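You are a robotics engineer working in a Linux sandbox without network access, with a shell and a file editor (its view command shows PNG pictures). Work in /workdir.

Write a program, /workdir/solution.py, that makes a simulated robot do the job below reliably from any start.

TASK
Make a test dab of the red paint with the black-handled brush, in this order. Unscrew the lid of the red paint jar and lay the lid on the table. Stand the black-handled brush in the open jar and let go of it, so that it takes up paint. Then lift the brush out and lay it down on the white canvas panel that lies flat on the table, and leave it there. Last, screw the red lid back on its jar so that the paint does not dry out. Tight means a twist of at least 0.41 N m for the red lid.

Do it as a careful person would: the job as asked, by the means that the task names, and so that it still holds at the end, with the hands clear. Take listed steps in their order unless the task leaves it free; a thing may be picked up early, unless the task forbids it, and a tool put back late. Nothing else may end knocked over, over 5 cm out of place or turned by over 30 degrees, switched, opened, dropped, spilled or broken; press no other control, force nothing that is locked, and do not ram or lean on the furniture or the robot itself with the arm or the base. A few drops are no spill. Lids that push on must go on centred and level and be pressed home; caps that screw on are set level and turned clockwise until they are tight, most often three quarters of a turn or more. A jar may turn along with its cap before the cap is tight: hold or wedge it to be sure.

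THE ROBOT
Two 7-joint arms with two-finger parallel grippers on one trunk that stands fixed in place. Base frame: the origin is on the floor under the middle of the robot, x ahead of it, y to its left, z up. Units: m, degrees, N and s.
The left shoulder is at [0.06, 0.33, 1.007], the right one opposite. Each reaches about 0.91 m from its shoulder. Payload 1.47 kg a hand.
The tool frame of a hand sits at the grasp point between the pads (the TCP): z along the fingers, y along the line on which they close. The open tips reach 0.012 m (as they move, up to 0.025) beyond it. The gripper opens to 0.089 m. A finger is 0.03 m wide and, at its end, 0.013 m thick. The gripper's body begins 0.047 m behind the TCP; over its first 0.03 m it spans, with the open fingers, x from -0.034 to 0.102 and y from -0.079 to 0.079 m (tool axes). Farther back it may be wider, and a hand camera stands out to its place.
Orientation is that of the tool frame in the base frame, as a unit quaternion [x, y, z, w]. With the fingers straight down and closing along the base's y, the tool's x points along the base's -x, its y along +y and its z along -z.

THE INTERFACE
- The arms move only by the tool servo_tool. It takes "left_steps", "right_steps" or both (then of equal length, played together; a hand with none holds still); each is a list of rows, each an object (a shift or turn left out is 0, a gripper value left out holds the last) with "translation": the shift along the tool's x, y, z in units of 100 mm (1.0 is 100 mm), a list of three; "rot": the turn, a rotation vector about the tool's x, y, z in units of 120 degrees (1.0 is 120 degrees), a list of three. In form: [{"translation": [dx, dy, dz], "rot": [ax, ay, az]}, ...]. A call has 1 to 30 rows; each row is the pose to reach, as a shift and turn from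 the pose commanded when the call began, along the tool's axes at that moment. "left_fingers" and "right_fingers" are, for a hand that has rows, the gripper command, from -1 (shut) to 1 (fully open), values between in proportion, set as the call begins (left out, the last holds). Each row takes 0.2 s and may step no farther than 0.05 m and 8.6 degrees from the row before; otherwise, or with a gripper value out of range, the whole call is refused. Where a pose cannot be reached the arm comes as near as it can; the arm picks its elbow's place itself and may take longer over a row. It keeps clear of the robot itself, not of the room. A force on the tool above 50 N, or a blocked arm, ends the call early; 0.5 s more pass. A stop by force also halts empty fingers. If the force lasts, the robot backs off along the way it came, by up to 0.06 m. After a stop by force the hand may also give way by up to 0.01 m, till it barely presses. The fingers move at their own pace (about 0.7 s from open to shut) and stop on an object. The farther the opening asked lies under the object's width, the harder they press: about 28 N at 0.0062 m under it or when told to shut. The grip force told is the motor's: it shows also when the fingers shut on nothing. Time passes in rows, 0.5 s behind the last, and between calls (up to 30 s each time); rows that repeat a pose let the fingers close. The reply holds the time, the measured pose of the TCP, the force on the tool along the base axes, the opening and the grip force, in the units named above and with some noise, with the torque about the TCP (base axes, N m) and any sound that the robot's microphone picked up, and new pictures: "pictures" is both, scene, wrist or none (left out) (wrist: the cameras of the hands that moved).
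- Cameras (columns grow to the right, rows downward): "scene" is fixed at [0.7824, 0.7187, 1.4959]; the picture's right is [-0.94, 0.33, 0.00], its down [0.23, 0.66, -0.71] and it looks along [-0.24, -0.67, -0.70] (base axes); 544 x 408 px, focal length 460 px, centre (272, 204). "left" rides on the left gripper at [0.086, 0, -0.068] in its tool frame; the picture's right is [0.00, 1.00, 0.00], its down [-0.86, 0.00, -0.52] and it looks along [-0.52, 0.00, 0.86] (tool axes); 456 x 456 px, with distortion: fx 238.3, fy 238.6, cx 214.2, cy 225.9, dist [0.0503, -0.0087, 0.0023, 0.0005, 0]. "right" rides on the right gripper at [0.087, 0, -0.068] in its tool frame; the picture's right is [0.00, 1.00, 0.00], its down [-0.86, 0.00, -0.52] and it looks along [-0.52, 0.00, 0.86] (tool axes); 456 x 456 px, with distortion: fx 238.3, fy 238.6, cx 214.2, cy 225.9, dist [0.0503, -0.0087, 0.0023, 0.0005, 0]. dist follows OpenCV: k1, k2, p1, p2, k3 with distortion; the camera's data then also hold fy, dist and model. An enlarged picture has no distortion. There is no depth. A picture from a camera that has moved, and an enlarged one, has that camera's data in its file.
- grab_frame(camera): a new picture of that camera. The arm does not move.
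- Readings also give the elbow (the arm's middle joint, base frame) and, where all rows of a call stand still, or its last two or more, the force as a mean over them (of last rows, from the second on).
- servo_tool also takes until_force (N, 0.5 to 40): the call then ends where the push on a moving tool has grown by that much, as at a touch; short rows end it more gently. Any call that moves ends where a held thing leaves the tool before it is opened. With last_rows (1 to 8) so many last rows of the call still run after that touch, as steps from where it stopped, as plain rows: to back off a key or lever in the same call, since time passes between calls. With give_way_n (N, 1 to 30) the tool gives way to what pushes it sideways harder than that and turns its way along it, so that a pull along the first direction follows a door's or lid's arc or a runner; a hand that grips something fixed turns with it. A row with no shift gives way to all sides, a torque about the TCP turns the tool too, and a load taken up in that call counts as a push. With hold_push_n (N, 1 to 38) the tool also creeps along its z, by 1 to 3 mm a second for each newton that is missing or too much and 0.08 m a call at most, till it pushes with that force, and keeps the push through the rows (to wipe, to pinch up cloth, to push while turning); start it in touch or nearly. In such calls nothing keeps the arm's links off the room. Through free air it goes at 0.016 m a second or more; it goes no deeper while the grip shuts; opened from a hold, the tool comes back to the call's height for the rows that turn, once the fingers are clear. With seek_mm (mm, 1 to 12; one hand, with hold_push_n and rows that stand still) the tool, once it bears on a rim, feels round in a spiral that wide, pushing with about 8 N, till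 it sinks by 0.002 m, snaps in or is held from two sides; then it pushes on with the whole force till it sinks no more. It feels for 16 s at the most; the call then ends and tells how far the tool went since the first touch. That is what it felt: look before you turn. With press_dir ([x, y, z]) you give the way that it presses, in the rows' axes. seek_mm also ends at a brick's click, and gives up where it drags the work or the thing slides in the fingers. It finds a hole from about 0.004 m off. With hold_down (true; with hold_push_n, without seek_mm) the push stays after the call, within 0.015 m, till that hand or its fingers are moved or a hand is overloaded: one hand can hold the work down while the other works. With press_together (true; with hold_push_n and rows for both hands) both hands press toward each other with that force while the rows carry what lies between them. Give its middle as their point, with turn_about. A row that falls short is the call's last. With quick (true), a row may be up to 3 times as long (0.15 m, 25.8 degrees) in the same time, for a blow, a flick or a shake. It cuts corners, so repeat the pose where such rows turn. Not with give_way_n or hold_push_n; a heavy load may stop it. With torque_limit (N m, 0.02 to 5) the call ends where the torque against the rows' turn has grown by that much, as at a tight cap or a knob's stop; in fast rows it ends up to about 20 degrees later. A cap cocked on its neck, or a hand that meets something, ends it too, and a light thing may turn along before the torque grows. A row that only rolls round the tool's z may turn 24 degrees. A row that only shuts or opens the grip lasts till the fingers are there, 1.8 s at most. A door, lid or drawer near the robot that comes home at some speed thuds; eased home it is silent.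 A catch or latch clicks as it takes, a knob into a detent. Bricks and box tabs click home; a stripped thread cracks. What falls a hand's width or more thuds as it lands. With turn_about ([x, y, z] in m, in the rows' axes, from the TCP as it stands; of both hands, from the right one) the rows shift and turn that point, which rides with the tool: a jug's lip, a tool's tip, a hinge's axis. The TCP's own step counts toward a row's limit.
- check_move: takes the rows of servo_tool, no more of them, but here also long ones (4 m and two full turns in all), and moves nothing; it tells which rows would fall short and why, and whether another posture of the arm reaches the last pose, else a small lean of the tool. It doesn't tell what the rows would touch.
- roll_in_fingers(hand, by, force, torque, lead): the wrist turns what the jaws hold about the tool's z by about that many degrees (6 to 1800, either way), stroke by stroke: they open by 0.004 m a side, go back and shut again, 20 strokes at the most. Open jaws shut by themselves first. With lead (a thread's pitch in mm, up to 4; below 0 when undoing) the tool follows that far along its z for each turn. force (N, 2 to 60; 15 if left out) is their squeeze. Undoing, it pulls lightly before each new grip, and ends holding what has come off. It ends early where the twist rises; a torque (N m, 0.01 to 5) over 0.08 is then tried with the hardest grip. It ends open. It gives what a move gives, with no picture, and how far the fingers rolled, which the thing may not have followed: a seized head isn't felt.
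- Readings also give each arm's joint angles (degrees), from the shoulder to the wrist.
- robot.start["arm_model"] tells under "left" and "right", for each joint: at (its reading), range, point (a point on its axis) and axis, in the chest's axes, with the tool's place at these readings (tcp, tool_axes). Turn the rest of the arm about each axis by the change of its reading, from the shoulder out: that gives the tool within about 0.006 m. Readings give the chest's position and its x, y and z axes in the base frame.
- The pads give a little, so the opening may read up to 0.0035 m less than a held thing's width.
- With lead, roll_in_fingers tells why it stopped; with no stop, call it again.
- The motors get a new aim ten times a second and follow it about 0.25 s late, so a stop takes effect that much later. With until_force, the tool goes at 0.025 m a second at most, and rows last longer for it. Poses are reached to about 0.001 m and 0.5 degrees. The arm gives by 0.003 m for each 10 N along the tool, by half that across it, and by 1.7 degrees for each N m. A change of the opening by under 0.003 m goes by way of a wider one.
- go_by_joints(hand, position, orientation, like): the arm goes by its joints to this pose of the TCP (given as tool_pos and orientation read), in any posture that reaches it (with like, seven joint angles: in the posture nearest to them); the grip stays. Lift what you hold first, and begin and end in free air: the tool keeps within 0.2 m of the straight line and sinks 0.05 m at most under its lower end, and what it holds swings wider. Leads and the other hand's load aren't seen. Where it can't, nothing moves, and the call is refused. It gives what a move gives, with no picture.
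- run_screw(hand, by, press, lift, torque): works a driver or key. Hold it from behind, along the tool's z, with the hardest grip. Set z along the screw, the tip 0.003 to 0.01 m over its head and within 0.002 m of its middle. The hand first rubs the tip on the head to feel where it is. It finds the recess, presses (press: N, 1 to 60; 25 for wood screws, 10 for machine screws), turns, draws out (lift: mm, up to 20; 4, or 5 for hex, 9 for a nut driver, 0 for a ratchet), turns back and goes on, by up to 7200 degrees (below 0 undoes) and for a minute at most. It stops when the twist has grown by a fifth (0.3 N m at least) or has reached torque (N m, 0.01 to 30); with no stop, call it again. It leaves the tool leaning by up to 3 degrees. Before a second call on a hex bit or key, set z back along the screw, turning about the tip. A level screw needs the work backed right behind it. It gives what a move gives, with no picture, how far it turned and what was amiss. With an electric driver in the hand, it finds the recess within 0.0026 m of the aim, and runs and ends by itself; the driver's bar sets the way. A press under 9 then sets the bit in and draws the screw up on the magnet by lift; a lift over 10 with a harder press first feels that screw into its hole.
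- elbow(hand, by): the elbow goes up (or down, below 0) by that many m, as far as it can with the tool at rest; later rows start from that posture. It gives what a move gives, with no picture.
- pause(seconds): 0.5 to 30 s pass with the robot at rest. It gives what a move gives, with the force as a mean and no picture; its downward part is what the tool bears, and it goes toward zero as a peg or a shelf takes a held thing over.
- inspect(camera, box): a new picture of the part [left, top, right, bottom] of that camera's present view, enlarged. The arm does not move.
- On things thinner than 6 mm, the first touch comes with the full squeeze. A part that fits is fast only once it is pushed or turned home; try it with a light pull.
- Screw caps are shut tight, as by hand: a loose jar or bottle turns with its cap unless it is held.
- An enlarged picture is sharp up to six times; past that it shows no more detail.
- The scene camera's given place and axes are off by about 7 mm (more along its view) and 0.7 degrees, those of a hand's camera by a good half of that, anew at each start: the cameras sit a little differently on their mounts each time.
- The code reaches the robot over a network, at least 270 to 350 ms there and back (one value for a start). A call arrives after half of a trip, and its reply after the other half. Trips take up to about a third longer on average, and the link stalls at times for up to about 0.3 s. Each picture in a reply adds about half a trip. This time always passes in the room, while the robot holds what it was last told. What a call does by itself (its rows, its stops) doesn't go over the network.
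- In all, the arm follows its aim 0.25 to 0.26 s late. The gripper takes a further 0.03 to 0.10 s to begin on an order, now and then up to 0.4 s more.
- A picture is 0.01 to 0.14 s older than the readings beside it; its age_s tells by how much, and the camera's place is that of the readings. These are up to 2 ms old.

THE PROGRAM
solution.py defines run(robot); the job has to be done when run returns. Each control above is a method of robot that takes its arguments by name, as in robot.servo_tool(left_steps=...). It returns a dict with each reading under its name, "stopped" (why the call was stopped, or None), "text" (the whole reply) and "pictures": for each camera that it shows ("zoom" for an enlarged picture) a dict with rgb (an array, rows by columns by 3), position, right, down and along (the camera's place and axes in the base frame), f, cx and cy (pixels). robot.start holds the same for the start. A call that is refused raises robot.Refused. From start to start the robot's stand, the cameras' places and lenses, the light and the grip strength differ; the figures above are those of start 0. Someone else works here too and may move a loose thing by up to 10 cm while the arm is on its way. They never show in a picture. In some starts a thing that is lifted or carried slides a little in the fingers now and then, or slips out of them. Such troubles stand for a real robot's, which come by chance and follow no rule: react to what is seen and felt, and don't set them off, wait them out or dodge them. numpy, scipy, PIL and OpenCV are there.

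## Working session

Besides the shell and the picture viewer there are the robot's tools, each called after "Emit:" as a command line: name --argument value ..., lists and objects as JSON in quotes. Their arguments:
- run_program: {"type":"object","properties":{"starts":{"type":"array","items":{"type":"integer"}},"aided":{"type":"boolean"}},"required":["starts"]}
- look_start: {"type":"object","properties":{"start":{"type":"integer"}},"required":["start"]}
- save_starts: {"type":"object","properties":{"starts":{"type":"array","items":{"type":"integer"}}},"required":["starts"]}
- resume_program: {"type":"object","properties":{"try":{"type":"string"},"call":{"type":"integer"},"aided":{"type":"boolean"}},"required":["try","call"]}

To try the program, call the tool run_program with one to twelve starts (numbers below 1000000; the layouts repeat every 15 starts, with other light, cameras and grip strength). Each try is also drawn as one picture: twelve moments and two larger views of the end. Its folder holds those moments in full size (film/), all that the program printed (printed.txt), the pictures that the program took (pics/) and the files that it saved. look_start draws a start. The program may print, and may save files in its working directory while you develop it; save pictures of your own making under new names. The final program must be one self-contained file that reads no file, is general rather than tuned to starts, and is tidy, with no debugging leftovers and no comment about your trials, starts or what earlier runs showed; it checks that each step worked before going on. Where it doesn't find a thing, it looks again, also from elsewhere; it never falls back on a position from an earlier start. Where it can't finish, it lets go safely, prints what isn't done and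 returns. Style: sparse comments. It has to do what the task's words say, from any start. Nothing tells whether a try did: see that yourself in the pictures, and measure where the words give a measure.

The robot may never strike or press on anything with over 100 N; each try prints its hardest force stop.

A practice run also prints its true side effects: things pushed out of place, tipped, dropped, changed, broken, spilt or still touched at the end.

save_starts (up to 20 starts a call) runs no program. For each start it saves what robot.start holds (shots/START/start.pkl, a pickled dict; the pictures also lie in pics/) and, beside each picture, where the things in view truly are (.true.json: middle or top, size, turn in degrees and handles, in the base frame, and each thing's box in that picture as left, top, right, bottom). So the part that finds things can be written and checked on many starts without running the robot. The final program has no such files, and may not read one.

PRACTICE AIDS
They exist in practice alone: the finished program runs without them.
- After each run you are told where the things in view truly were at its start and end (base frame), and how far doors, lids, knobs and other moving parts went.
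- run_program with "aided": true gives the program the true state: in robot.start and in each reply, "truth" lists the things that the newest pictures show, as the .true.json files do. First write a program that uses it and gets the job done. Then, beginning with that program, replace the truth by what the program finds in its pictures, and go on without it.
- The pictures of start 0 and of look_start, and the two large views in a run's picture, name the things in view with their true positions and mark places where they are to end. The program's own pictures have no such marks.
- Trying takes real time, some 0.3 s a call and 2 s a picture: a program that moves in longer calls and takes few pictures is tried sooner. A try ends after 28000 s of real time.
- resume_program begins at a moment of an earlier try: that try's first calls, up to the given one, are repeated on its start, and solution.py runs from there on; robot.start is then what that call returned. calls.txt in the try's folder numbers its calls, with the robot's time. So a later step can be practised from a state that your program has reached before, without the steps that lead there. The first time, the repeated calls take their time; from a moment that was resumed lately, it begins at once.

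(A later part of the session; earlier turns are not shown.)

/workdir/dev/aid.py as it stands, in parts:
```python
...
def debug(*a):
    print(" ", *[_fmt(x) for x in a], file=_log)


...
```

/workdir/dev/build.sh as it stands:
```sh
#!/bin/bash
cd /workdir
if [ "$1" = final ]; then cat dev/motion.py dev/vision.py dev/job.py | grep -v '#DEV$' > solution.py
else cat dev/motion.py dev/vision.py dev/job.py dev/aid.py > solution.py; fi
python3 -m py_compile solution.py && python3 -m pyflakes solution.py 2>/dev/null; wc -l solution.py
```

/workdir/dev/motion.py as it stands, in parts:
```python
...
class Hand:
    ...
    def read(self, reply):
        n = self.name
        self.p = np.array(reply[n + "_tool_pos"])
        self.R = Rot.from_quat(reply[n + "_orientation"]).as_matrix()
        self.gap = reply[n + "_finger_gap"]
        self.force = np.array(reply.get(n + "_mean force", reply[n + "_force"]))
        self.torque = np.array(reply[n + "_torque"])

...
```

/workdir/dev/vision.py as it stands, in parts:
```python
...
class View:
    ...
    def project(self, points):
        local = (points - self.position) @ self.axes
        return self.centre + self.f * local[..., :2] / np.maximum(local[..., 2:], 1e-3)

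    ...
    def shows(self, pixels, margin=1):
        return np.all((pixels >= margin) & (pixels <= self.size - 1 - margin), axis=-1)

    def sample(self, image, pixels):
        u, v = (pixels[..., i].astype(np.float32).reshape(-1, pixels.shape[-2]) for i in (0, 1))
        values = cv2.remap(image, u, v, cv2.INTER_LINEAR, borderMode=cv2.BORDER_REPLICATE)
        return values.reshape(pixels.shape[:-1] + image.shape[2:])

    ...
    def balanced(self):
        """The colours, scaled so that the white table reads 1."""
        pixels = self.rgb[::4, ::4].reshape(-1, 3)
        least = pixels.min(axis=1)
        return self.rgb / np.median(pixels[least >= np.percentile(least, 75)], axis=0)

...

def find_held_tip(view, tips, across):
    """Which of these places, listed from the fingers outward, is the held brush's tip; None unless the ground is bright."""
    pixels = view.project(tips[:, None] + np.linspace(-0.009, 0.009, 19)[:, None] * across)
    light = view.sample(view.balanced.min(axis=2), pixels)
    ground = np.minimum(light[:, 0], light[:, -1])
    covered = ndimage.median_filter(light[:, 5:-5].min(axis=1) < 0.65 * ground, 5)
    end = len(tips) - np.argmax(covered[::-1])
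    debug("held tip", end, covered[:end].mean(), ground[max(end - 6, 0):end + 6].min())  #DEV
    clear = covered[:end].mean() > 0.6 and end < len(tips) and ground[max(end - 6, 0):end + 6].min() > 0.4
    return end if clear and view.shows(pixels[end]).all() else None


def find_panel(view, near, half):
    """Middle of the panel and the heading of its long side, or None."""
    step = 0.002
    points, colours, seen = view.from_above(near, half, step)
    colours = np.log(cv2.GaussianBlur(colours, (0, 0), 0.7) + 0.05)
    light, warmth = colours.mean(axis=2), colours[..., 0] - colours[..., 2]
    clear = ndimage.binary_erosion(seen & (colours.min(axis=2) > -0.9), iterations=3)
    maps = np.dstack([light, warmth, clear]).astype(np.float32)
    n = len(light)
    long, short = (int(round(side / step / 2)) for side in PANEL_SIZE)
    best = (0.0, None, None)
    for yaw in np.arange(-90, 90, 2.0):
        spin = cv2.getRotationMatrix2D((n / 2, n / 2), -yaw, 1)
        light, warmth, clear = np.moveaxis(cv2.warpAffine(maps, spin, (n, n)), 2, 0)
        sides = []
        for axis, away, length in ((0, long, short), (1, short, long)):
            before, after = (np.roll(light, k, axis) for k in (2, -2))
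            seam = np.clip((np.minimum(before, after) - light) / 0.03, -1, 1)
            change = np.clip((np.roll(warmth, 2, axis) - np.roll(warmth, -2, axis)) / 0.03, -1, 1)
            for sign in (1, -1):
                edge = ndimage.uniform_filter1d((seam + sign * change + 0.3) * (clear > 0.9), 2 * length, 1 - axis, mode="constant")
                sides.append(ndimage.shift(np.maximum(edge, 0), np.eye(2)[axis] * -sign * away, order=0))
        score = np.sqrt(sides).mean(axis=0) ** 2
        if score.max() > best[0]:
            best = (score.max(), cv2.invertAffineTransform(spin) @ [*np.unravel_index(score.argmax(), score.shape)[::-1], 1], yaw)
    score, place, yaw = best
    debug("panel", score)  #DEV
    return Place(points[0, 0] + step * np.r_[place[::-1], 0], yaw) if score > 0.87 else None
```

```bash
cd /workdir && cat dev/job.py; cat dev/aid.py
```

```text
PSI = 75.0  # heading along which the right hand reaches for the jar
HOLD_TILT, TURN_TILT = -71.0, 14.0
FIRST_AZ, STROKE = PSI - 40, 85.0  # the left hand's room to turn above the right one
LID_DEPTH, LID_GAP = 0.0175, 0.07
SHUT_LEVEL = SHUT_HEIGHT - LID_HEIGHT / 2
PINCH_AT = 0.115  # from the brush's tip
PINCH_CORNER = np.array([-FINGER_WIDTH / 2, 0, tip_reach(2 * BRUSH_RADIUS)])
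OVERVIEW = 0.21
TWIST = 0.58  # N m; well above the 0.41 that counts as tight
ATTEMPTS = 5


def lid_pose(middle, az=PSI, above=0.0):
    return middle - LID_DEPTH * lean(az, TURN_TILT)[:, 2] + above * UP, az, TURN_TILT


def pose_for(point, in_tool, az, tilt):
    """The pose that brings a point which rides with the tool to this place."""
    return point - lean(az, tilt) @ in_tool, az, tilt


class Job:
    def __init__(self, robot):
        self.robot = robot
        self.left, self.right = Hand(robot, "left"), Hand(robot, "right")
        self.left.other, self.right.other = self.right, self.left
        self.table = self.left.p[2] - OVERVIEW
        self.camera_shift = np.zeros(3)
        self.chart = None
        self.jar = self.lid = self.brush = self.panel = None  # as last seen on the table
        self.lid_on_jar = None
        self.carried = None
        self.pinch, self.sag = PINCH_CORNER, 0.0
        self.jar_held = self.lid_loosened = self.brush_picked = self.brush_in_jar = self.brush_wet = False

    # Looking

    def view_of(self, camera, picture):
        record(self, camera, picture)  #DEV
        return View(camera, picture, -self.left.R @ self.camera_shift if camera == "left" else 0.0)

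    def look(self, camera="left"):
        reply = self.robot.grab_frame(camera=camera)
        watch(reply)  #DEV
        return self.view_of(camera, reply["pictures"][camera])

    def close_up(self, view, point, size):
        pixel, half = view.project(point), size * view.scale(point) / 2
        if not view.shows(pixel, 8):
            return view
        box = np.r_[np.maximum(pixel - half, 0), np.minimum(pixel + half, view.size)].astype(int)
        reply = self.robot.inspect(camera=view.camera, box=box.tolist())
        return self.view_of(view.camera, reply["pictures"]["zoom"])

    def on_table(self, point, height=0.0):
        return point * FLAT + (self.table + height) * UP

    def red_things(self, view, near, height, other, other_height):
        """Places at this height worth a closer look, the likeliest first; the other red thing is left out."""
        near = self.on_table(near.middle, height)
        places = [near] + sorted(red_patches(view, near[2]), key=lambda place: norm(place - near))[:4]
        if other is None:
            return places
        known = self.on_table(other.middle, other_height)
        return [place for place in places if norm(view.on_level(view.project(place), known[2]) - known) > 0.035]

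    def see_shut_jar(self, view, near):
        """Works before the table's height is known: the lid's size tells how far off it is."""
        for place in red_patches(view)[:6]:
            close = self.close_up(view, place, 0.12)
            fit = fit_lid(close, place, np.ones(3))
            debug("shut jar?", place, fit.middle, fit.share)  #DEV
            if fit.share > 0.7:
                return Place(fit.middle - SHUT_LEVEL * UP, 0.0)
        return None

    def see_jar(self, view, near):
        for place in self.red_things(view, near, JAR_HEIGHT, self.lid, LID_HEIGHT):
            close = self.close_up(view, place, 0.11)
            lid, mouth = fit_lid(close, place, np.ones(3)), fit_mouth(close, place)
            debug("jar?", place, lid.middle, lid.share, mouth.middle, mouth.share)  #DEV
            covered = lid.share > mouth.share and -0.012 < lid.middle[2] - place[2] < 0.015
            fit = lid if covered else mouth
            if fit.share > 0.65:
                self.lid_on_jar = lid.middle if covered else None
                return Place(self.on_table(fit.middle), near.yaw)
        return None

    def see_jar_and_brush(self, view, near):
        """The jar, with the heading toward which the brush leans if it stands in it."""
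        jar = self.see_jar(view, near)
        if jar is None:
            return None
        toward = find_standing_brush(view, jar.middle)
        self.brush_in_jar = toward is not None
        return Place(jar.middle, toward) if self.brush_in_jar else jar

    def see_lid(self, view, near):
        for place in self.red_things(view, near, LID_HEIGHT / 2, self.jar, JAR_HEIGHT):
            fit = fit_lid(self.close_up(view, place, 0.11), place)
            debug("lid?", place, fit.middle, fit.share)  #DEV
            if fit.share > 0.7:
                return Place(fit.middle, 0.0)
        return None

    def see_brush(self, view, near):
        return find_lying_brush(view, self.on_table(near.middle, BRUSH_RADIUS), 0.55 if view.camera == "scene" else 0.32)

    def see_panel(self, view, near):
        panel = find_panel(view, self.on_table(near.middle, PANEL_HEIGHT), 0.6 if view.camera == "scene" else 0.3)
        return panel and Place(panel.middle, wrap(2 * panel.yaw, 2 * near.yaw) / 2)

    def search(self, what, see, last):
        """Looks down on the last known place, on where the scene camera shows the thing, and then all around."""
        shoulder = self.left.shoulder
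        centre = last or self.jar or Place(shoulder + 0.62 * heading(-20), 0.0)

        def places():
            if last:
                yield last
            hint = see(self.look("scene"), centre)
            if hint:
                yield hint
            for bearing, distance in ((-20, 0.62), (5, 0.62), (-45, 0.75), (-20, 0.82), (25, 0.6)):
                yield Place(shoulder + distance * heading(bearing), centre.yaw)

        for place in places():
            az = self.left.bearing(place.middle)
            distance = np.clip(norm((place.middle - shoulder) * FLAT) - 0.12, 0.38, 0.75)
            self.travel(self.on_table(shoulder + distance * heading(az), OVERVIEW), az, -35)
            found = see(self.look(), place)
            debug("search", what, place, found)  #DEV
            if found:
                return found
        raise Trouble(f"the {what} is nowhere to be seen")

    def close_in(self, what, see, place, viewpoint, **options):
        """Goes to viewpoint(place) and looks, till the thing is seen where it was expected."""
        place = place or self.search(what, see, None)
        for _ in range(4):
            self.travel(*viewpoint(place), **options)
            found = see(self.look(), place)
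            debug("close_in", what, place, found)  #DEV
            if found and norm(found.middle - place.middle) < 0.012 and abs(wrap(found.yaw - place.yaw)) < 8:
                return found
            if self.jar_held:
                break
            place = found or self.search(what, see, place)
        raise Trouble(f"the {what} is not where it was seen")

    def look_at_jar(self):
        self.jar = self.close_in("jar", self.see_jar, self.jar,
                                 lambda jar: lid_pose(self.on_table(jar.middle, SHUT_LEVEL), above=0.05), gap=LID_GAP)

    def look_at_lid(self):
        last, self.lid = self.lid, None
        self.lid = self.close_in("lid", self.see_lid, last, lambda lid: lid_pose(lid.middle, above=0.055), gap=LID_GAP)

    # Moving

    def travel(self, p, az, tilt, **options):
        """Takes the left hand to a pose, over whatever stands on the table."""
        left = self.left
        start, start_az, _ = left.pose()
        if norm((p - start) * FLAT) > 0.03 or abs(wrap(az - start_az)) > 50:
            clear = self.table + (0.19 if self.brush_in_jar else 0.12)
            left.rise(clear)
            if p[2] < clear - 0.003:
                left.move(p * FLAT + clear * UP, az, tilt, **options)
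        left.move(p, az, tilt, **options)

    def touch_down(self, p, within, force=2.5):
        """Lowers the left hand till it touches; returns how far above p that was."""
        left = self.left
        left.move(p + within * UP, step=0.025)
        if left.go(p - within * UP, step=0.0025, until_force=force):
            raise Trouble("the hand felt nothing where it should have touched")
        debug("touch", left.p - p)  #DEV
        return left.p[2] - p[2]

    def has(self, thing):
        low, high = (0.051, 0.061) if thing == "lid" else (0.002, 0.011)
        return low < self.left.gap < high

    def check_grip(self, thing):
        if not self.has(thing):
            raise Trouble(f"the {thing} is not in the fingers (opening {self.left.gap * 1000:.0f} mm)")

    # Getting ready

    def survey(self):
        left = self.left
        az = left.bearing(left.p)
        left.swing(left.p, az, -20, [0, 60, 0])
        self.jar = self.search("jar with the red lid", self.see_shut_jar, None)
        self.table = self.jar.middle[2]
        above = self.jar.middle + OVERVIEW * UP - 0.03 * heading(left.bearing(self.jar.middle))
        self.travel(above, PSI, -15)
        self.chart = self.look()
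        self.panel = self.see_panel(self.look("scene"), self.jar)
        self.calibrate(self.free_spot())

    def calibrate(self, spot):
        """Finds the hand camera's true place from the fingers in its picture, and the table's height by touch."""
        left, gap = self.left, 0.05
        corner = np.array([-FINGER_WIDTH / 2, 0, tip_reach(gap)])
        for az in (PSI, PSI + 30, PSI - 40):
            self.travel(*pose_for(spot + 0.04 * UP, corner, az, -25), gap=gap)
            self.camera_shift = np.zeros(3)
            shift, share = fit_fingers(self.close_up(self.look(), left.p + 0.01 * left.R[:, 2], 0.13), left.p, left.R, left.gap)
            debug("fingers", shift, share)  #DEV
            if share > 0.8:
                self.camera_shift = shift
                break
        self.table += self.touch_down(pose_for(spot, corner, az, -25)[0], 0.03)
        debug("table", self.table)  #DEV
        left.rise(self.table + 0.12)

    def free_spot(self):
        """A place for the lid on bare table, on the side of the jar that the right hand does not need."""
        step = 0.003
        points, colours, seen = self.chart.from_above(self.on_table(self.jar.middle), 0.25, step)
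        room = ndimage.distance_transform_edt(seen & (colours.min(axis=2) > 0.45)) * step

        def distance(point):
            return np.linalg.norm((points - point) * FLAT, axis=2)

        for thing, radius in ((self.panel, np.hypot(*PANEL_SIZE) / 2), (self.jar, 0.045)):
            if thing:
                room = np.minimum(room, distance(thing.middle) - radius)
        score = np.minimum(room, 0.085) - 0.1 * distance(self.jar.middle) - 0.05 * distance(self.left.shoulder)
        score[(points - self.jar.middle) @ heading(PSI) < 0.03] = -1
        best = np.unravel_index(score.argmax(), score.shape)
        debug("spot", points[best], room[best])  #DEV
        if room[best] < 0.045:
            raise Trouble("there is no room for the lid beside the jar")
        return points[best]

    # The jar and its lid

    def hold_jar(self):
        """The right hand takes the jar from the side, while the left one watches."""
        right = self.right
        along = lean(PSI, HOLD_TILT)[:, 2]
        grasp = self.on_table(self.jar.middle, 0.027) - 0.011 * along
        ready = grasp - 0.075 * along
        self.jar_held = True
        right.swing(ready + 0.15 * UP - 0.06 * heading(PSI), PSI, HOLD_TILT, [125, 61, -150])
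        right.move(ready, gap=FULL_GAP)
        expected = self.jar.middle
        self.look_at_jar()
        grasp = grasp + (self.jar.middle - expected) * FLAT
        right.move(grasp - 0.05 * along)
        right.move(grasp, until_force=5)
        right.settle(grasp)
        right.grip(0)
        if abs(right.gap - 2 * JAR_RADIUS) > 0.005:
            raise Trouble(f"the jar is not in the right hand (opening {right.gap * 1000:.0f} mm)")
        self.look_at_jar()

    def release_jar(self):
        right = self.right
        if not self.jar_held:
            return
        self.jar_held = False
        if right.pose()[2] < HOLD_TILT + 10 and right.p[2] < self.table + 0.1:
            right.grip(FULL_GAP)
            right.move(right.aim - 0.075 * right.aim_R[:, 2], step=0.02)
            right.move(right.aim - 0.06 * heading(PSI) + 0.15 * UP)
        right.swing(self.on_table(right.shoulder + 0.38 * heading(-25), 0.3), 90, 0, [0, 80, -115])

    def lid_above_jar(self):
        """Where the lid sits on the held jar, seen from where the left hand is."""
        view, guess = self.look(), self.lid_on_jar
        fit = fit_lid(self.close_up(view, guess, 0.11), guess, np.ones(3), search=0.006)
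        debug("lid on jar", fit.middle, fit.share)  #DEV
        if fit.share < 0.65 or norm(fit.middle - guess) > 0.012:
            raise Trouble("the lid is not seen on the jar")
        self.lid_on_jar = fit.middle
        return fit.middle

    def grip_lid(self, az):
        """Takes a fresh, centred hold of the lid on the jar; returns its middle."""
        left = self.left
        left.grip(LID_GAP)
        left.move(*lid_pose(self.lid_on_jar, above=0.03))
        middle = self.lid_above_jar()
        left.move(*lid_pose(middle, az, 0.012))
        left.move(*lid_pose(middle, az), step=0.006, until_force=5)
        left.settle(lid_pose(middle, az)[0])
        left.grip(0)
        self.check_grip("lid")
        return middle

    def lid_comes_off(self):
        """Lifts bit by bit: a lid that still holds pulls on the jar and takes the right hand up with it."""
        left, right = self.left, self.right
        start, before = left.aim, right.p[2]
        for lift in (0.008, 0.015, 0.022):
            left.go(start + lift * UP, step=0.003)
            debug("pull", right.p[2] - before, left.force)  #DEV
            self.check_grip("lid")
            if right.p[2] - before > 0.002 or left.force[2] < -5:
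                left.go(start, step=0.004)
                return False
        return True

    def unscrew(self):
        left = self.left
        tight, may_be_free = True, self.lid_loosened
        for stroke in range(10):
            axis = self.grip_lid(FIRST_AZ)
            if stroke == 0 and may_be_free and self.lid_comes_off():
                break
            self.lid_loosened = True
            if tight:
                left.turn(axis, 30, step=2)
                left.turn(axis, STROKE - 30, rise=0.0006)
                tight = abs(left.torque[2]) > 0.3
                if tight and stroke:
                    raise Trouble("the lid does not loosen")
            else:
                left.turn(axis, STROKE, rise=0.0008, torque_limit=0.25)
            if (may_be_free or stroke >= 2) and self.lid_comes_off():
                break
        else:
            raise Trouble("the lid does not come off")
        self.carried, self.lid_on_jar = "lid", None

    def lay_lid(self):
        left = self.left
        spot = self.free_spot() + LID_HEIGHT / 2 * UP
< truncated lines 335-355 >
...ddle, None
        return left.R.T @ (middle - left.p)

    def seat_lid(self, held):
        """Sets the carried lid level on the jar's neck and lets go of it."""
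        left = self.left
        left.move(left.aim + 0.082 * UP, step=0.025)
        guess = left.p + left.R @ held
        fit = fit_lid(self.close_up(self.look(), guess, 0.11), guess, np.ones(3), left.R[:, 1], search=0.006)
        debug("lid in hand", held, left.R.T @ (fit.middle - left.p), fit.share, fit.tilt)  #DEV
        self.check_grip("lid")
        if fit.share < 0.6 or abs(fit.tilt) > 10 or norm(fit.middle - guess) > 0.006:
            raise Trouble("the lid has slid in the fingers")
        held = left.R.T @ (fit.middle - left.p)
        shut = self.on_table(self.jar.middle, SHUT_LEVEL)
        p = pose_for(shut, held, PSI, TURN_TILT)[0]
        left.move(p * FLAT + left.aim[2] * UP)
        left.settle(p * FLAT + left.aim[2] * UP)
        self.check_grip("lid")
        if self.touch_down(p + 0.004 * UP, 0.012, 3) > 0.0015:
            left.play([left.pose()] * 3, hold_push_n=8, seek_mm=6, press_dir=(left.aim_R.T @ -UP).tolist())
        debug("sunk", left.p - p, left.force)  #DEV
        if (left.p - p)[2] > 0.0055:
            raise Trouble("the lid does not sink onto the neck")
        left.grip(LID_GAP)
        left.resync()
        self.carried, self.lid_on_jar = None, shut + 0.002 * UP

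    def screw_tight(self):
        left = self.left
        turned = 0.0
        for stroke in range(9):
            axis = self.grip_lid(FIRST_AZ + STROKE)
            if axis[2] > self.table + SHUT_LEVEL + 0.006:
                raise Trouble("the lid rests on the rim")
            if stroke == 0:
                left.go(left.aim - 0.003 * UP)
            free = left.turn(axis, -STROKE, step=5, rise=-0.0008, torque_limit=0.3)
            turned += FIRST_AZ + STROKE - left.pose()[1]
            debug("turned", turned, left.torque[2])  #DEV
            self.check_grip("lid")
            if not free and turned < 120:
                raise Trouble("the lid jams on the neck")
            if not free and self.last_twist(axis):
                left.grip(LID_GAP)
                return
        raise Trouble("the lid does not get tight")

    def last_twist(self, axis):
        """Turns on in small steps; True once the lid is tight."""
        left, twists = self.left, []
        while left.pose()[1] > FIRST_AZ - 5:
            left.turn(axis, -2.5, step=1.25)
            twists.append(left.torque[2])
            debug("twist", left.torque[2], self.right.torque[2])  #DEV
            # A twist that has stopped growing means that the jar begins to turn along.
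            if twists[-1] > TWIST or len(twists) >= 6 and min(twists[-6:]) > 0.48:
                return True
        return False

    # The brush

    def pinch_brush(self, depth, sag):
        """Shuts the fingers on a handle that lies depth inside their corner and points sag away from the tool's x."""
        self.left.grip(0)
        self.check_grip("brush")
        self.pinch, self.sag = PINCH_CORNER + depth * np.array([sin(sag), 0, -cos(sag)]), sag
        self.carried, self.brush_picked, self.brush_in_jar = "brush", True, False

    def tip(self, sag=None):
        """The held brush's tip in the tool's axes."""
        sag = self.sag if sag is None else sag
        return self.pinch + PINCH_AT * np.array([cos(sag), 0, sin(sag)])

    def look_at_tip(self):
        left = self.left
        self.check_grip("brush")
        sags = np.arange(80, 5, -0.5)
        end = find_held_tip(self.look(), np.array([left.p + left.R @ self.tip(sag) for sag in sags]), left.R[:, 1])
        debug("sag", self.sag, None if end is None else sags[end])  #DEV
        moved = 0.0 if end is None else sags[end] - self.sag
        self.sag += moved
        return moved

    def lying_pinch(self, brush, above=0.0):
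        point = self.on_table(brush.middle, above) + (BRUSH_LENGTH / 2 - PINCH_AT) * heading(brush.yaw)
        return pose_for(point, PINCH_CORNER, brush.yaw, -25)

    def pick_brush(self):
        left = self.left
        self.brush = self.close_in("black-handled brush", self.see_brush, self.brush,
                                   lambda brush: self.lying_pinch(brush, 0.06), gap=0.05)
        p, az, tilt = self.lying_pinch(self.brush)
        left.move(p + 0.014 * UP, az, tilt, gap=0.028)
        if self.touch_down(p, 0.012) > 0.007:
            raise Trouble("the fingers touched something above the table")
        left.go(left.p + 0.0005 * UP)
        self.pinch_brush(BRUSH_RADIUS, 25)
        left.move(left.aim + 0.03 * UP, step=0.012)
        self.check_grip("brush")

    def put_brush(self, brush):
        """Lays the held brush down at this place."""
        left = self.left
        p, az, tilt = self.laying_pose(brush)
        self.travel(p + 0.03 * UP, az, tilt)
        self.check_grip("brush")
        self.touch_down(p + 0.003 * UP, 0.02, 2)
        left.grip(0.028)
        self.carried, self.brush = None, brush
        left.move(left.aim + 0.05 * UP)

    def laying_pose(self, brush):
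        tip = brush.middle + BRUSH_LENGTH / 2 * heading(brush.yaw)
        return pose_for(tip, self.tip(), brush.yaw, -np.clip(self.sag, 20, 48))

    def stand_brush(self):
        left = self.left
        toward = left.bearing(self.jar.middle) + 80
        way, az = heading(toward), toward - 180
        self.jar = self.close_in("jar", self.see_jar, self.jar, lambda jar: pose_for(
            self.on_table(jar.middle, 0.095) - 0.07 * way, self.tip(), az, 40 - self.sag))
        if abs(self.look_at_tip()) > 8 and not self.brush_wet:
            raise Trouble("the brush has slid in the fingers")
        jar = self.jar.middle

        def tip_at(point):
            return pose_for(point, self.tip(), az, 62 - self.sag)

        left.move(*tip_at(jar + 0.085 * UP))
        self.check_grip("brush")
        left.move(*tip_at(jar + 0.016 * UP - 0.013 * way), step=0.01, until_force=3)
        left.go(*tip_at(jar - 0.006 * UP - 0.017 * way), step=0.002, until_force=1.5)
        debug("tip", left.p + left.R @ self.tip() - jar)  #DEV
        left.grip(0.03)
        self.carried, self.brush_in_jar, self.jar = None, True, Place(jar, toward)
        left.move(left.aim - 0.05 * left.aim_R[:, 2])
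        left.wait(10)

    def standing_pinch(self, jar, back=0.0):
        tip, way = standing_brush(jar.middle, jar.yaw)
        corner = PINCH_CORNER + 0.007 * np.array([sin(38), 0, -cos(38)]) + back * UP
        return pose_for(tip + PINCH_AT * way, corner, jar.yaw - 180, 90 - REST_LEAN - 38)

    def brush_stands(self):
        self.jar = self.close_in("jar", self.see_jar_and_brush, self.jar,
                                 lambda jar: self.standing_pinch(jar, 0.05), gap=0.05)
        self.brush_wet |= self.brush_in_jar
        return self.brush_in_jar

    def take_brush(self):
        """Takes the brush out of the jar, and lets it drip off over the mouth."""
        left, jar = self.left, self.jar
        p, az, tilt = self.standing_pinch(jar)
        left.move(p, az, tilt, step=0.015, gap=0.04)
        left.settle(p)
        self.pinch_brush(0.007, 38)
        self.brush = None
        tip = standing_brush(*jar)[0] + 0.006 * UP + 0.004 * heading(jar.yaw)
        left.move(*pose_for(tip, self.tip(), az, tilt + 6))
        left.move(*pose_for(jar.middle + 0.058 * UP, self.tip(), az, tilt + 6), step=0.01)
        left.wait(20)
        left.move(left.aim + 0.03 * UP, step=0.015)
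        self.check_grip("brush")

    def place_on(self, panel):
        """Where the brush is to lie: along the diagonal that points away from the shoulder."""
        bearing = self.left.bearing(panel.middle)
        slant = np.degrees(np.arctan2(PANEL_SIZE[1], PANEL_SIZE[0]))
        az = min((panel.yaw + turn for turn in (slant, -slant, 180 + slant, 180 - slant)), key=lambda a: abs(wrap(a - bearing)))
        nearer = np.clip(norm((panel.middle - self.left.shoulder) * FLAT) - 0.85, 0, 0.05)
        return Place(panel.middle - nearer * heading(az) + BRUSH_RADIUS * UP, az)

    def lay_brush(self):
        def viewpoint(panel):
            p, az, tilt = self.laying_pose(self.place_on(panel))
            return p + 0.1 * UP - 0.06 * heading(az), az, tilt

        self.panel = self.close_in("panel", self.see_panel, self.panel, viewpoint)
        self.look_at_tip()
        self.put_brush(self.place_on(self.panel))

    def brush_lies_on_panel(self):
        self.brush = self.search("black-handled brush", self.see_brush, self.brush)
        self.panel = self.see_panel(self.look(), self.panel) or self.panel
        ends = self.brush.middle + np.outer([1, -1], heading(self.brush.yaw)) * BRUSH_LENGTH / 2 - self.panel.middle
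        inside = np.array(PANEL_SIZE) / 2 - np.abs(ends @ np.array([heading(self.panel.yaw), heading(self.panel.yaw + 90)]).T)
        debug("inside", inside)  #DEV
        return inside.min() > 0

    # The steps. Each begins from what is seen, so that it can be tried again.

    def open_jar(self):
        if self.chart is None:
            self.survey()
        self.look_at_jar()
        if self.lid_on_jar is None:
            self.look_at_lid()
            return
        self.hold_jar()
        self.unscrew()
        self.lay_lid()

    def dip_brush(self):
        if self.brush_picked and self.brush_stands():
            return
        self.pick_brush()
        self.stand_brush()
        if not self.brush_stands():
            raise Trouble("the brush is not seen standing in the jar")

    def dab(self):
        self.panel = self.see_panel(self.look("scene"), self.panel or self.jar) or self.search("panel", self.see_panel, self.panel)
        if self.brush_stands():
            self.take_brush()
        elif self.brush_lies_on_panel():
            return
        else:
            self.pick_brush()
        self.lay_brush()
        if not self.brush_lies_on_panel():
            raise Trouble("the brush does not lie wholly on the panel")

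    def close_jar(self):
        if self.brush_in_jar:
            raise Trouble("the brush still stands in the jar")
        if self.lid is None:
            self.open_jar()
            self.let_go()
        self.look_at_lid()
        self.look_at_jar()
        if segment_distance(self.lid.middle, self.jar.middle, self.jar.middle - 0.25 * heading(PSI)) < 0.11:
            self.pick_lid()
            self.lay_lid()
            self.look_at_jar()
        self.hold_jar()
        self.seat_lid(self.pick_lid())
        self.screw_tight()

    def let_go(self):
        """Puts down what the left hand carries and takes both hands clear."""
        left = self.left
        left.resync()
        if self.carried:
            left.wait(2)
            carried, self.carried = self.carried if self.has(self.carried) else None, None
            if carried == "lid":
                self.lay_lid()
            elif carried and self.brush_wet:
                self.stand_brush()
            elif carried:
                self.put_brush(self.brush)
        if left.p[2] < self.table + 0.12:
            left.grip(min(max(left.gap + 0.016, 0.03), FULL_GAP) if left.gap < 0.07 else left.gap)
            left.rise(self.table + 0.12)
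        self.release_jar()

    def retreat(self):
        left = self.left
        left.rise(self.table + 0.2)
        left.move(self.on_table(left.shoulder + 0.42 * heading(0), 0.26), 0, -10)


def attempt(job, step):
    """Tries a step till it has worked; returns None then, or else what went wrong last."""
    trouble = None
    for _ in range(ATTEMPTS):
        try:
            step()
            return None
        except (Trouble, job.robot.Refused) as error:
            trouble = error
            print(f"{step.__name__}: {error}")
            debug("TROUBLE", step.__name__, str(error))  #DEV
        finally:
            try:
                job.let_go()
            except (Trouble, job.robot.Refused) as error:
                print(f"let_go: {error}")
                debug("TROUBLE let_go", str(error))  #DEV
    return trouble


def run(robot):
    job = Job(robot)
    steps = {"unscrew the red lid and lay it on the table": job.open_jar,
             "stand the brush in the jar": job.dip_brush,
             "lay the brush on the panel": job.dab,
             "screw the red lid back on": job.close_jar}
    not_done = []
    for name, step in steps.items():
        debug("==", name)  #DEV
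        # After a failure only the jar is still shut, so that the paint does not dry out.
        wanted = not not_done or step == job.close_jar and job.lid_loosened
        if not wanted or attempt(job, step):
            not_done.append(name)
    try:
        job.retreat()
    except (Trouble, robot.Refused) as error:
        print(f"retreat: {error}")
    print("Not done: " + "; ".join(not_done) + "." if not_done else "Done.")


import pickle, inspect as _inspect
_n = [0]
_last = {}
_log = open("log.txt", "w", buffering=1)


def _fmt(x):
    if isinstance(x, Place):
        return f"({np.round(x.middle, 4).tolist()}, {x.yaw:.0f})"
    return np.round(x, 4).tolist() if isinstance(x, np.ndarray) else round(float(x), 4) if isinstance(x, (float, np.floating)) else x


def debug(*a):
    print(" ", *[_fmt(x) for x in a], file=_log)


def log(hand, r):
    n = hand.name
    extra = [l[:140] for l in r["text"].split("\n") if not l.startswith(("left_", "right_", "chest", "clock", "stopped", "stops so")) and "joints allow" not in l]
    _, az, tilt = hand.pose()
    print(f"[{r['clock']:.1f}] {n[0]} {r[n+'_tool_pos']} az={az:.0f},{tilt:.0f} gap={r[n+'_finger_gap']} g={r[n+'_grip_force']} F={np.round(hand.force,1).tolist()} Tz={r[n+'_torque'][2]} q={[round(x) for x in r[n+'_joint angles']]} {(r['stopped'] or '')[11:110]} {extra or ''}", file=_log)
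    watch(r)


def watch(r):
    for t in r.get("truth", []):
        if t["name"] in ("jar of red paint", "red lid", "paint brush", "small canvas panel"):
            old = _last.get(t["name"])
            now = (t["centre"], t["yaw"], t["tilt"])
            if old is None or norm(np.subtract(old[0][0], now[0])) > 0.0005 or abs(wrap(old[0][1] - now[1])) > 2 or abs(old[0][2] - now[2]) > 1:
                print("      T", t["name"], *now, file=_log)
                _last[t["name"]] = (now, t)
            else:
                _last[t["name"]] = (old[0], t)


def record(job, cam, pic):
    _n[0] += 1
    names = [f.function for f in _inspect.stack()[2:] if f.function not in ("look", "close_up", "<lambda>", "close_in", "places")]
    tag = names[0] + ("" if "dist" in pic or pic["rgb"].shape[:2] == (408, 544) and cam == "scene" and pic["f"] < 700 else "-z")
    d = dict(tag=tag, cam=cam, pic=pic, truth={k: v[1] for k, v in _last.items()}, shift=job.camera_shift, table=job.table,
             hands={h.name: (h.p, h.R, h.gap) for h in (job.left, job.right)})
    pickle.dump(d, open(f"look_{_n[0]:03d}_{tag}.pkl", "wb"))
    print(f"  <{_n[0]:03d} {cam} {tag}>", file=_log)
```

```bash
cd /workdir && sed -n 328,362p dev/job.py; cat dev/sum.py; cat dev/show.py; ls runs | tail -30; python3 dev/sum.py '018_start4[0-3]*'
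```

```text
        else:
            raise Trouble("the lid does not come off")
        self.carried, self.lid_on_jar = "lid", None

    def lay_lid(self):
        left = self.left
        spot = self.free_spot() + LID_HEIGHT / 2 * UP
        p, az, tilt = lid_pose(spot)
        left.rise(self.table + 0.095)
        left.move(p * FLAT + left.aim[2] * UP, az, tilt)
        self.check_grip("lid")
        self.touch_down(p, 0.012, 3)
        left.grip(LID_GAP)
        self.carried, self.lid = None, Place(spot, 0.0)
        self.look_at_lid()

    def pick_lid(self):
        left = self.left
        self.look_at_lid()
        corner = np.array([FINGER_WIDTH / 2, 0, tip_reach(LID_GAP)])
        p = lid_pose(self.lid.middle)[0]
        p[2] = pose_for(self.on_table(p), corner, PSI, TURN_TILT)[0][2]
        if abs(self.touch_down(p, 0.016)) > 0.005:
            raise Trouble("the fingers touched something above the table")
        left.go(left.p + (tip_reach(2 * LID_RADIUS) - corner[2] + 0.0005) * UP)
        left.grip(0)
        self.check_grip("lid")
        self.carried, middle, self.lid = "lid", self.lid.middle, None
        return left.R.T @ (middle - left.p)

    def seat_lid(self, held):
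        """Sets the carried lid level on the jar's neck and lets go of it."""
        left = self.left
        left.move(left.aim + 0.082 * UP, step=0.025)
        guess = left.p + left.R @ held
import sys,glob,re,ast,numpy as np
for pat in sys.argv[1:]:
  for f in sorted(glob.glob(f'runs/{pat}/log.txt'),key=lambda s:int(re.search(r'start(\d+)',s).group(1))):
    L=open(f).read().split('\n')
    g=lambda k:[l.strip()[len(k):].strip() for l in L if l.strip().startswith(k)]
    nums=lambda s:[float(x) for x in re.findall(r'-?\d+\.?\d*(?:e-\d+)?',s)]
    o=f.split('/')[1].split('start')[1].rjust(4)
    o+=' fing '+'/'.join(f"{nums(x)[-1]:.2f}" for x in g('fingers'))+' tab '+'/'.join(f"{(nums(x)[0]-.75)*1000:+.1f}" for x in g('table'))
    o+=' pull '+'/'.join(f"{nums(x)[0]*1000:.0f}" for x in g('pull'))
    o+=' sag '+','.join(x.replace(' ','>') for x in g('sag'))+' tipz '+'/'.join(f"{nums(x)[2]*1000:.0f}" for x in g('tip ['))
    o+=' stand '+'/'.join(f"{nums(x)[0]:.2f}@{nums(x)[1]:.0f}" for x in g('standing')[:1])
    o+=' in '+'/'.join(f"{min(nums(x))*1000:.0f}" for x in g('inside'))
    o+=' held '+'/'.join("%.0f,%.0f,%.0f s%.2f t%.0f"%(*(np.subtract(nums(x)[3:6],nums(x)[:3])*1000),nums(x)[6],nums(x)[7]) for x in g('lid in hand'))
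    o+=' sunk '+'/'.join(f"{nums(x)[2]*1000:.1f}" for x in g('sunk'))+(' SEEK' if any('felt' in l or 'spiral' in l for l in L if l.startswith('[')) else '')
    t=g('turned'); w=g('twist')
    o+=' turn '+(f"{nums(t[-1])[0]:.0f}" if t else '-')+f" +{len(w)} "+(w[-1] if w else '-')
    o+=f" srch {len(g('search'))}"
    gs=[float(m.group(1)) for l in L for m in [re.search(r' g=([\d.]+)',l)] if m]; o+=f" g {max(gs):.0f}"
    mv=[]
    for x in g('close_in'):
        n=nums(x)
        if len(n)<8: mv.append('MISS:'+x.split()[0])
        elif np.hypot(n[0]-n[4],n[1]-n[5])>0.025: mv.append(f"MOVED:{x.split()[0]}{np.hypot(n[0]-n[4],n[1]-n[5])*1000:.0f}")
    print(o,*mv)
    for x in g('TROUBLE'): print('       !',x[:150])
import sys, glob, pickle, cv2, numpy as np
out, cols, H = sys.argv[1], int(sys.argv[2]), int(sys.argv[3])
ims=[]
for pat in sys.argv[4:]:
    for f in sorted(glob.glob(pat)):
        d=pickle.load(open(f,'rb')); im=np.ascontiguousarray(d['pic']['rgb'][:,:,::-1])
        s=H/max(im.shape[:2]); im=cv2.resize(im,None,fx=s,fy=s,interpolation=cv2.INTER_AREA)
        im=np.pad(im,((0,H-im.shape[0]),(0,H-im.shape[1]),(0,0)))
        cv2.putText(im,f.split('start')[1].split('/')[0]+' '+f.split('look_')[1][:-4],(3,14),0,0.45,(0,160,0),1); ims.append(im)
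rows=[np.hstack(ims[i:i+cols]) for i in range(0,len(ims),cols)]
W=max(r.shape[1] for r in rows)
cv2.imwrite(out,np.vstack([np.pad(r,((0,0),(0,W-r.shape[1]),(0,0))) for r in rows]))
014_start7
014_start8
014_start9
015_start1
015_start3
016_start3
017_start20
017_start21
017_start22
017_start23
017_start24
017_start25
017_start26
017_start27
017_start28
017_start29
017_start30
017_start31
018_start32
018_start33
018_start34
018_start35
018_start36
018_start37
018_start38
018_start39
018_start40
018_start41
018_start42
018_start43
  40 fing 1.00 tab +0.4 pull 4/0/0/0 sag 25>25.0,38>38.5 tipz 4 stand 0.66@52 in 45 held 0,-1,-1 s0.84 t-1 sunk 2.8 turn 255 +5 0.61 -0.63 srch 4 g 29
  41 fing 1.00 tab +0.3 pull 4/0/0/0 sag 25>None,38>39.0 tipz 4 stand 0.66@53 in 44 held -0,0,1 s0.84 t-1 sunk 1.4 turn 255 +5 0.6 -0.63 srch 3 g 28
  42 fing 1.00 tab +0.3 pull 4/-0/-0/-0 sag 25>None,38>38.5 tipz 1 stand 0.66@56 in 46 held 1,-1,-0 s0.87 t-1 sunk 2.8 turn 255 +6 0.61 -0.65 srch 3 g 28
  43 fing 1.00 tab +0.3 pull 5/0/0/0 sag 25>23.0,38>37.0 tipz 6 stand 0.69@53 in 44 held -1,0,1 s0.86 t-1 sunk 1.7 turn 256 +5 0.59 -0.57 srch 3 g 28
```

```bash
cd /workdir && ls runs/018_start41/ | tr '\n' ' '; python3 dev/show.py tmp/m.png 3 456 'runs/018_start41/look_*look_at_tip*' 'runs/018_start40/look_*look_at_tip*' 'runs/018_start42/look_*look_at_tip*'
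```

```text
calls.txt film film.png log.txt look_001_search.pkl look_002_see_shut_jar-z.pkl look_003_search.pkl look_004_see_shut_jar-z.pkl look_005_survey.pkl look_006_survey.pkl look_007_calibrate.pkl look_008_calibrate-z.pkl look_009_look_at_jar.pkl look_010_see_jar-z.pkl look_011_look_at_jar.pkl look_012_see_jar-z.pkl look_013_look_at_jar.pkl look_014_see_jar-z.pkl look_015_lid_above_jar.pkl look_016_lid_above_jar-z.pkl look_017_lid_above_jar.pkl look_018_lid_above_jar-z.pkl look_019_lid_above_jar.pkl look_020_lid_above_jar-z.pkl look_021_lid_above_jar.pkl look_022_lid_above_jar-z.pkl look_023_look_at_lid.pkl look_024_see_lid-z.pkl look_025_search.pkl look_026_search.pkl look_027_pick_brush.pkl look_028_stand_brush.pkl look_029_see_jar-z.pkl look_030_look_at_tip.pkl look_031_brush_stands.pkl look_032_see_jar-z.pkl look_033_dab.pkl look_034_brush_stands.pkl look_035_see_jar-z.pkl look_036_lay_brush.pkl look_037_lay_brush.pkl look_038_look_at_tip.pkl look_039_search.pkl look_040_brush_lies_on_panel.pkl look_041_look_at_lid.pkl look_042_see_lid-z.pkl look_043_look_at_jar.pkl look_044_see_jar-z.pkl look_045_look_at_jar.pkl look_046_see_jar-z.pkl look_047_look_at_jar.pkl look_048_see_jar-z.pkl look_049_look_at_lid.pkl look_050_see_lid-z.pkl look_051_seat_lid.pkl look_052_seat_lid-z.pkl look_053_lid_above_jar.pkl look_054_lid_above_jar-z.pkl look_055_lid_above_jar.pkl look_056_lid_above_jar-z.pkl look_057_lid_above_jar.pkl look_058_lid_above_jar-z.pkl look_059_lid_above_jar.pkl look_060_lid_above_jar-z.pkl pics printed.txt solution.py 
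```

View /workdir/tmp/m.png

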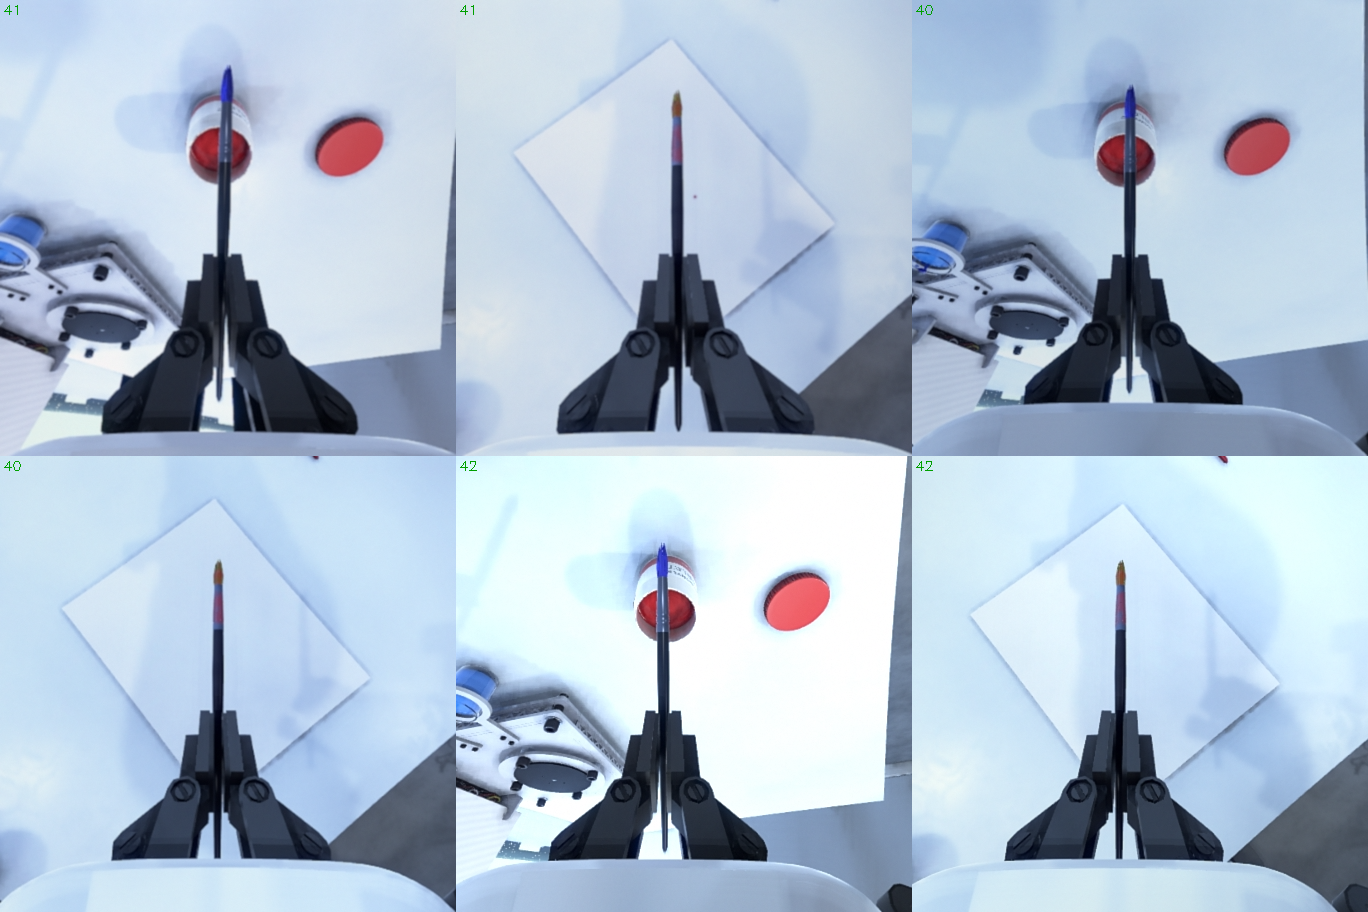

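```bash
cd /workdir && python3 - <<'E'
import re
p='dev/vision.py'; s=open(p).read()
old=s[s.index('def find_held_tip'):s.index('def find_panel')]
new='''def find_held_tip(view, tips, across):
    """Which of these places, listed from the fingers outward, is the held brush's tip; None unless the ground is bright."""
    pixels = view.project(tips[:, None] + np.linspace(-0.009, 0.009, 19)[:, None] * across)
    light = view.sample(view.balanced.min(axis=2), pixels)
    ground = np.minimum(light[:, 0], light[:, -1])
    bright = (ground > 0.4) & view.shows(pixels).all(axis=1)
    covered = ndimage.median_filter(light[:, 5:-5].min(axis=1) < 0.65 * ground, 5)
    end = len(tips) - np.argmax(covered[::-1])
    debug("held tip", end, covered[:end][bright[:end]].mean(), ground[max(end - 6, 0):end + 6].min())  #DEV
    if end == len(tips) or not bright[max(end - 6, 0):end + 6].all():
        return None
    return end if covered[:end][bright[:end]].mean() > 0.6 else None


'''
s=s.replace(old,new); open(p,'w').write(s)
p='dev/job.py'; s=open(p).read()
s=s.replace("0.095) - 0.07 * way","0.095) - 0.09 * way"); open(p,'w').write(s)
E
cat >> dev/aid.py <<'E'


import os
debug("cwd", os.getcwd())
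E
dev/build.sh
```

```text
1165 solution.py
```

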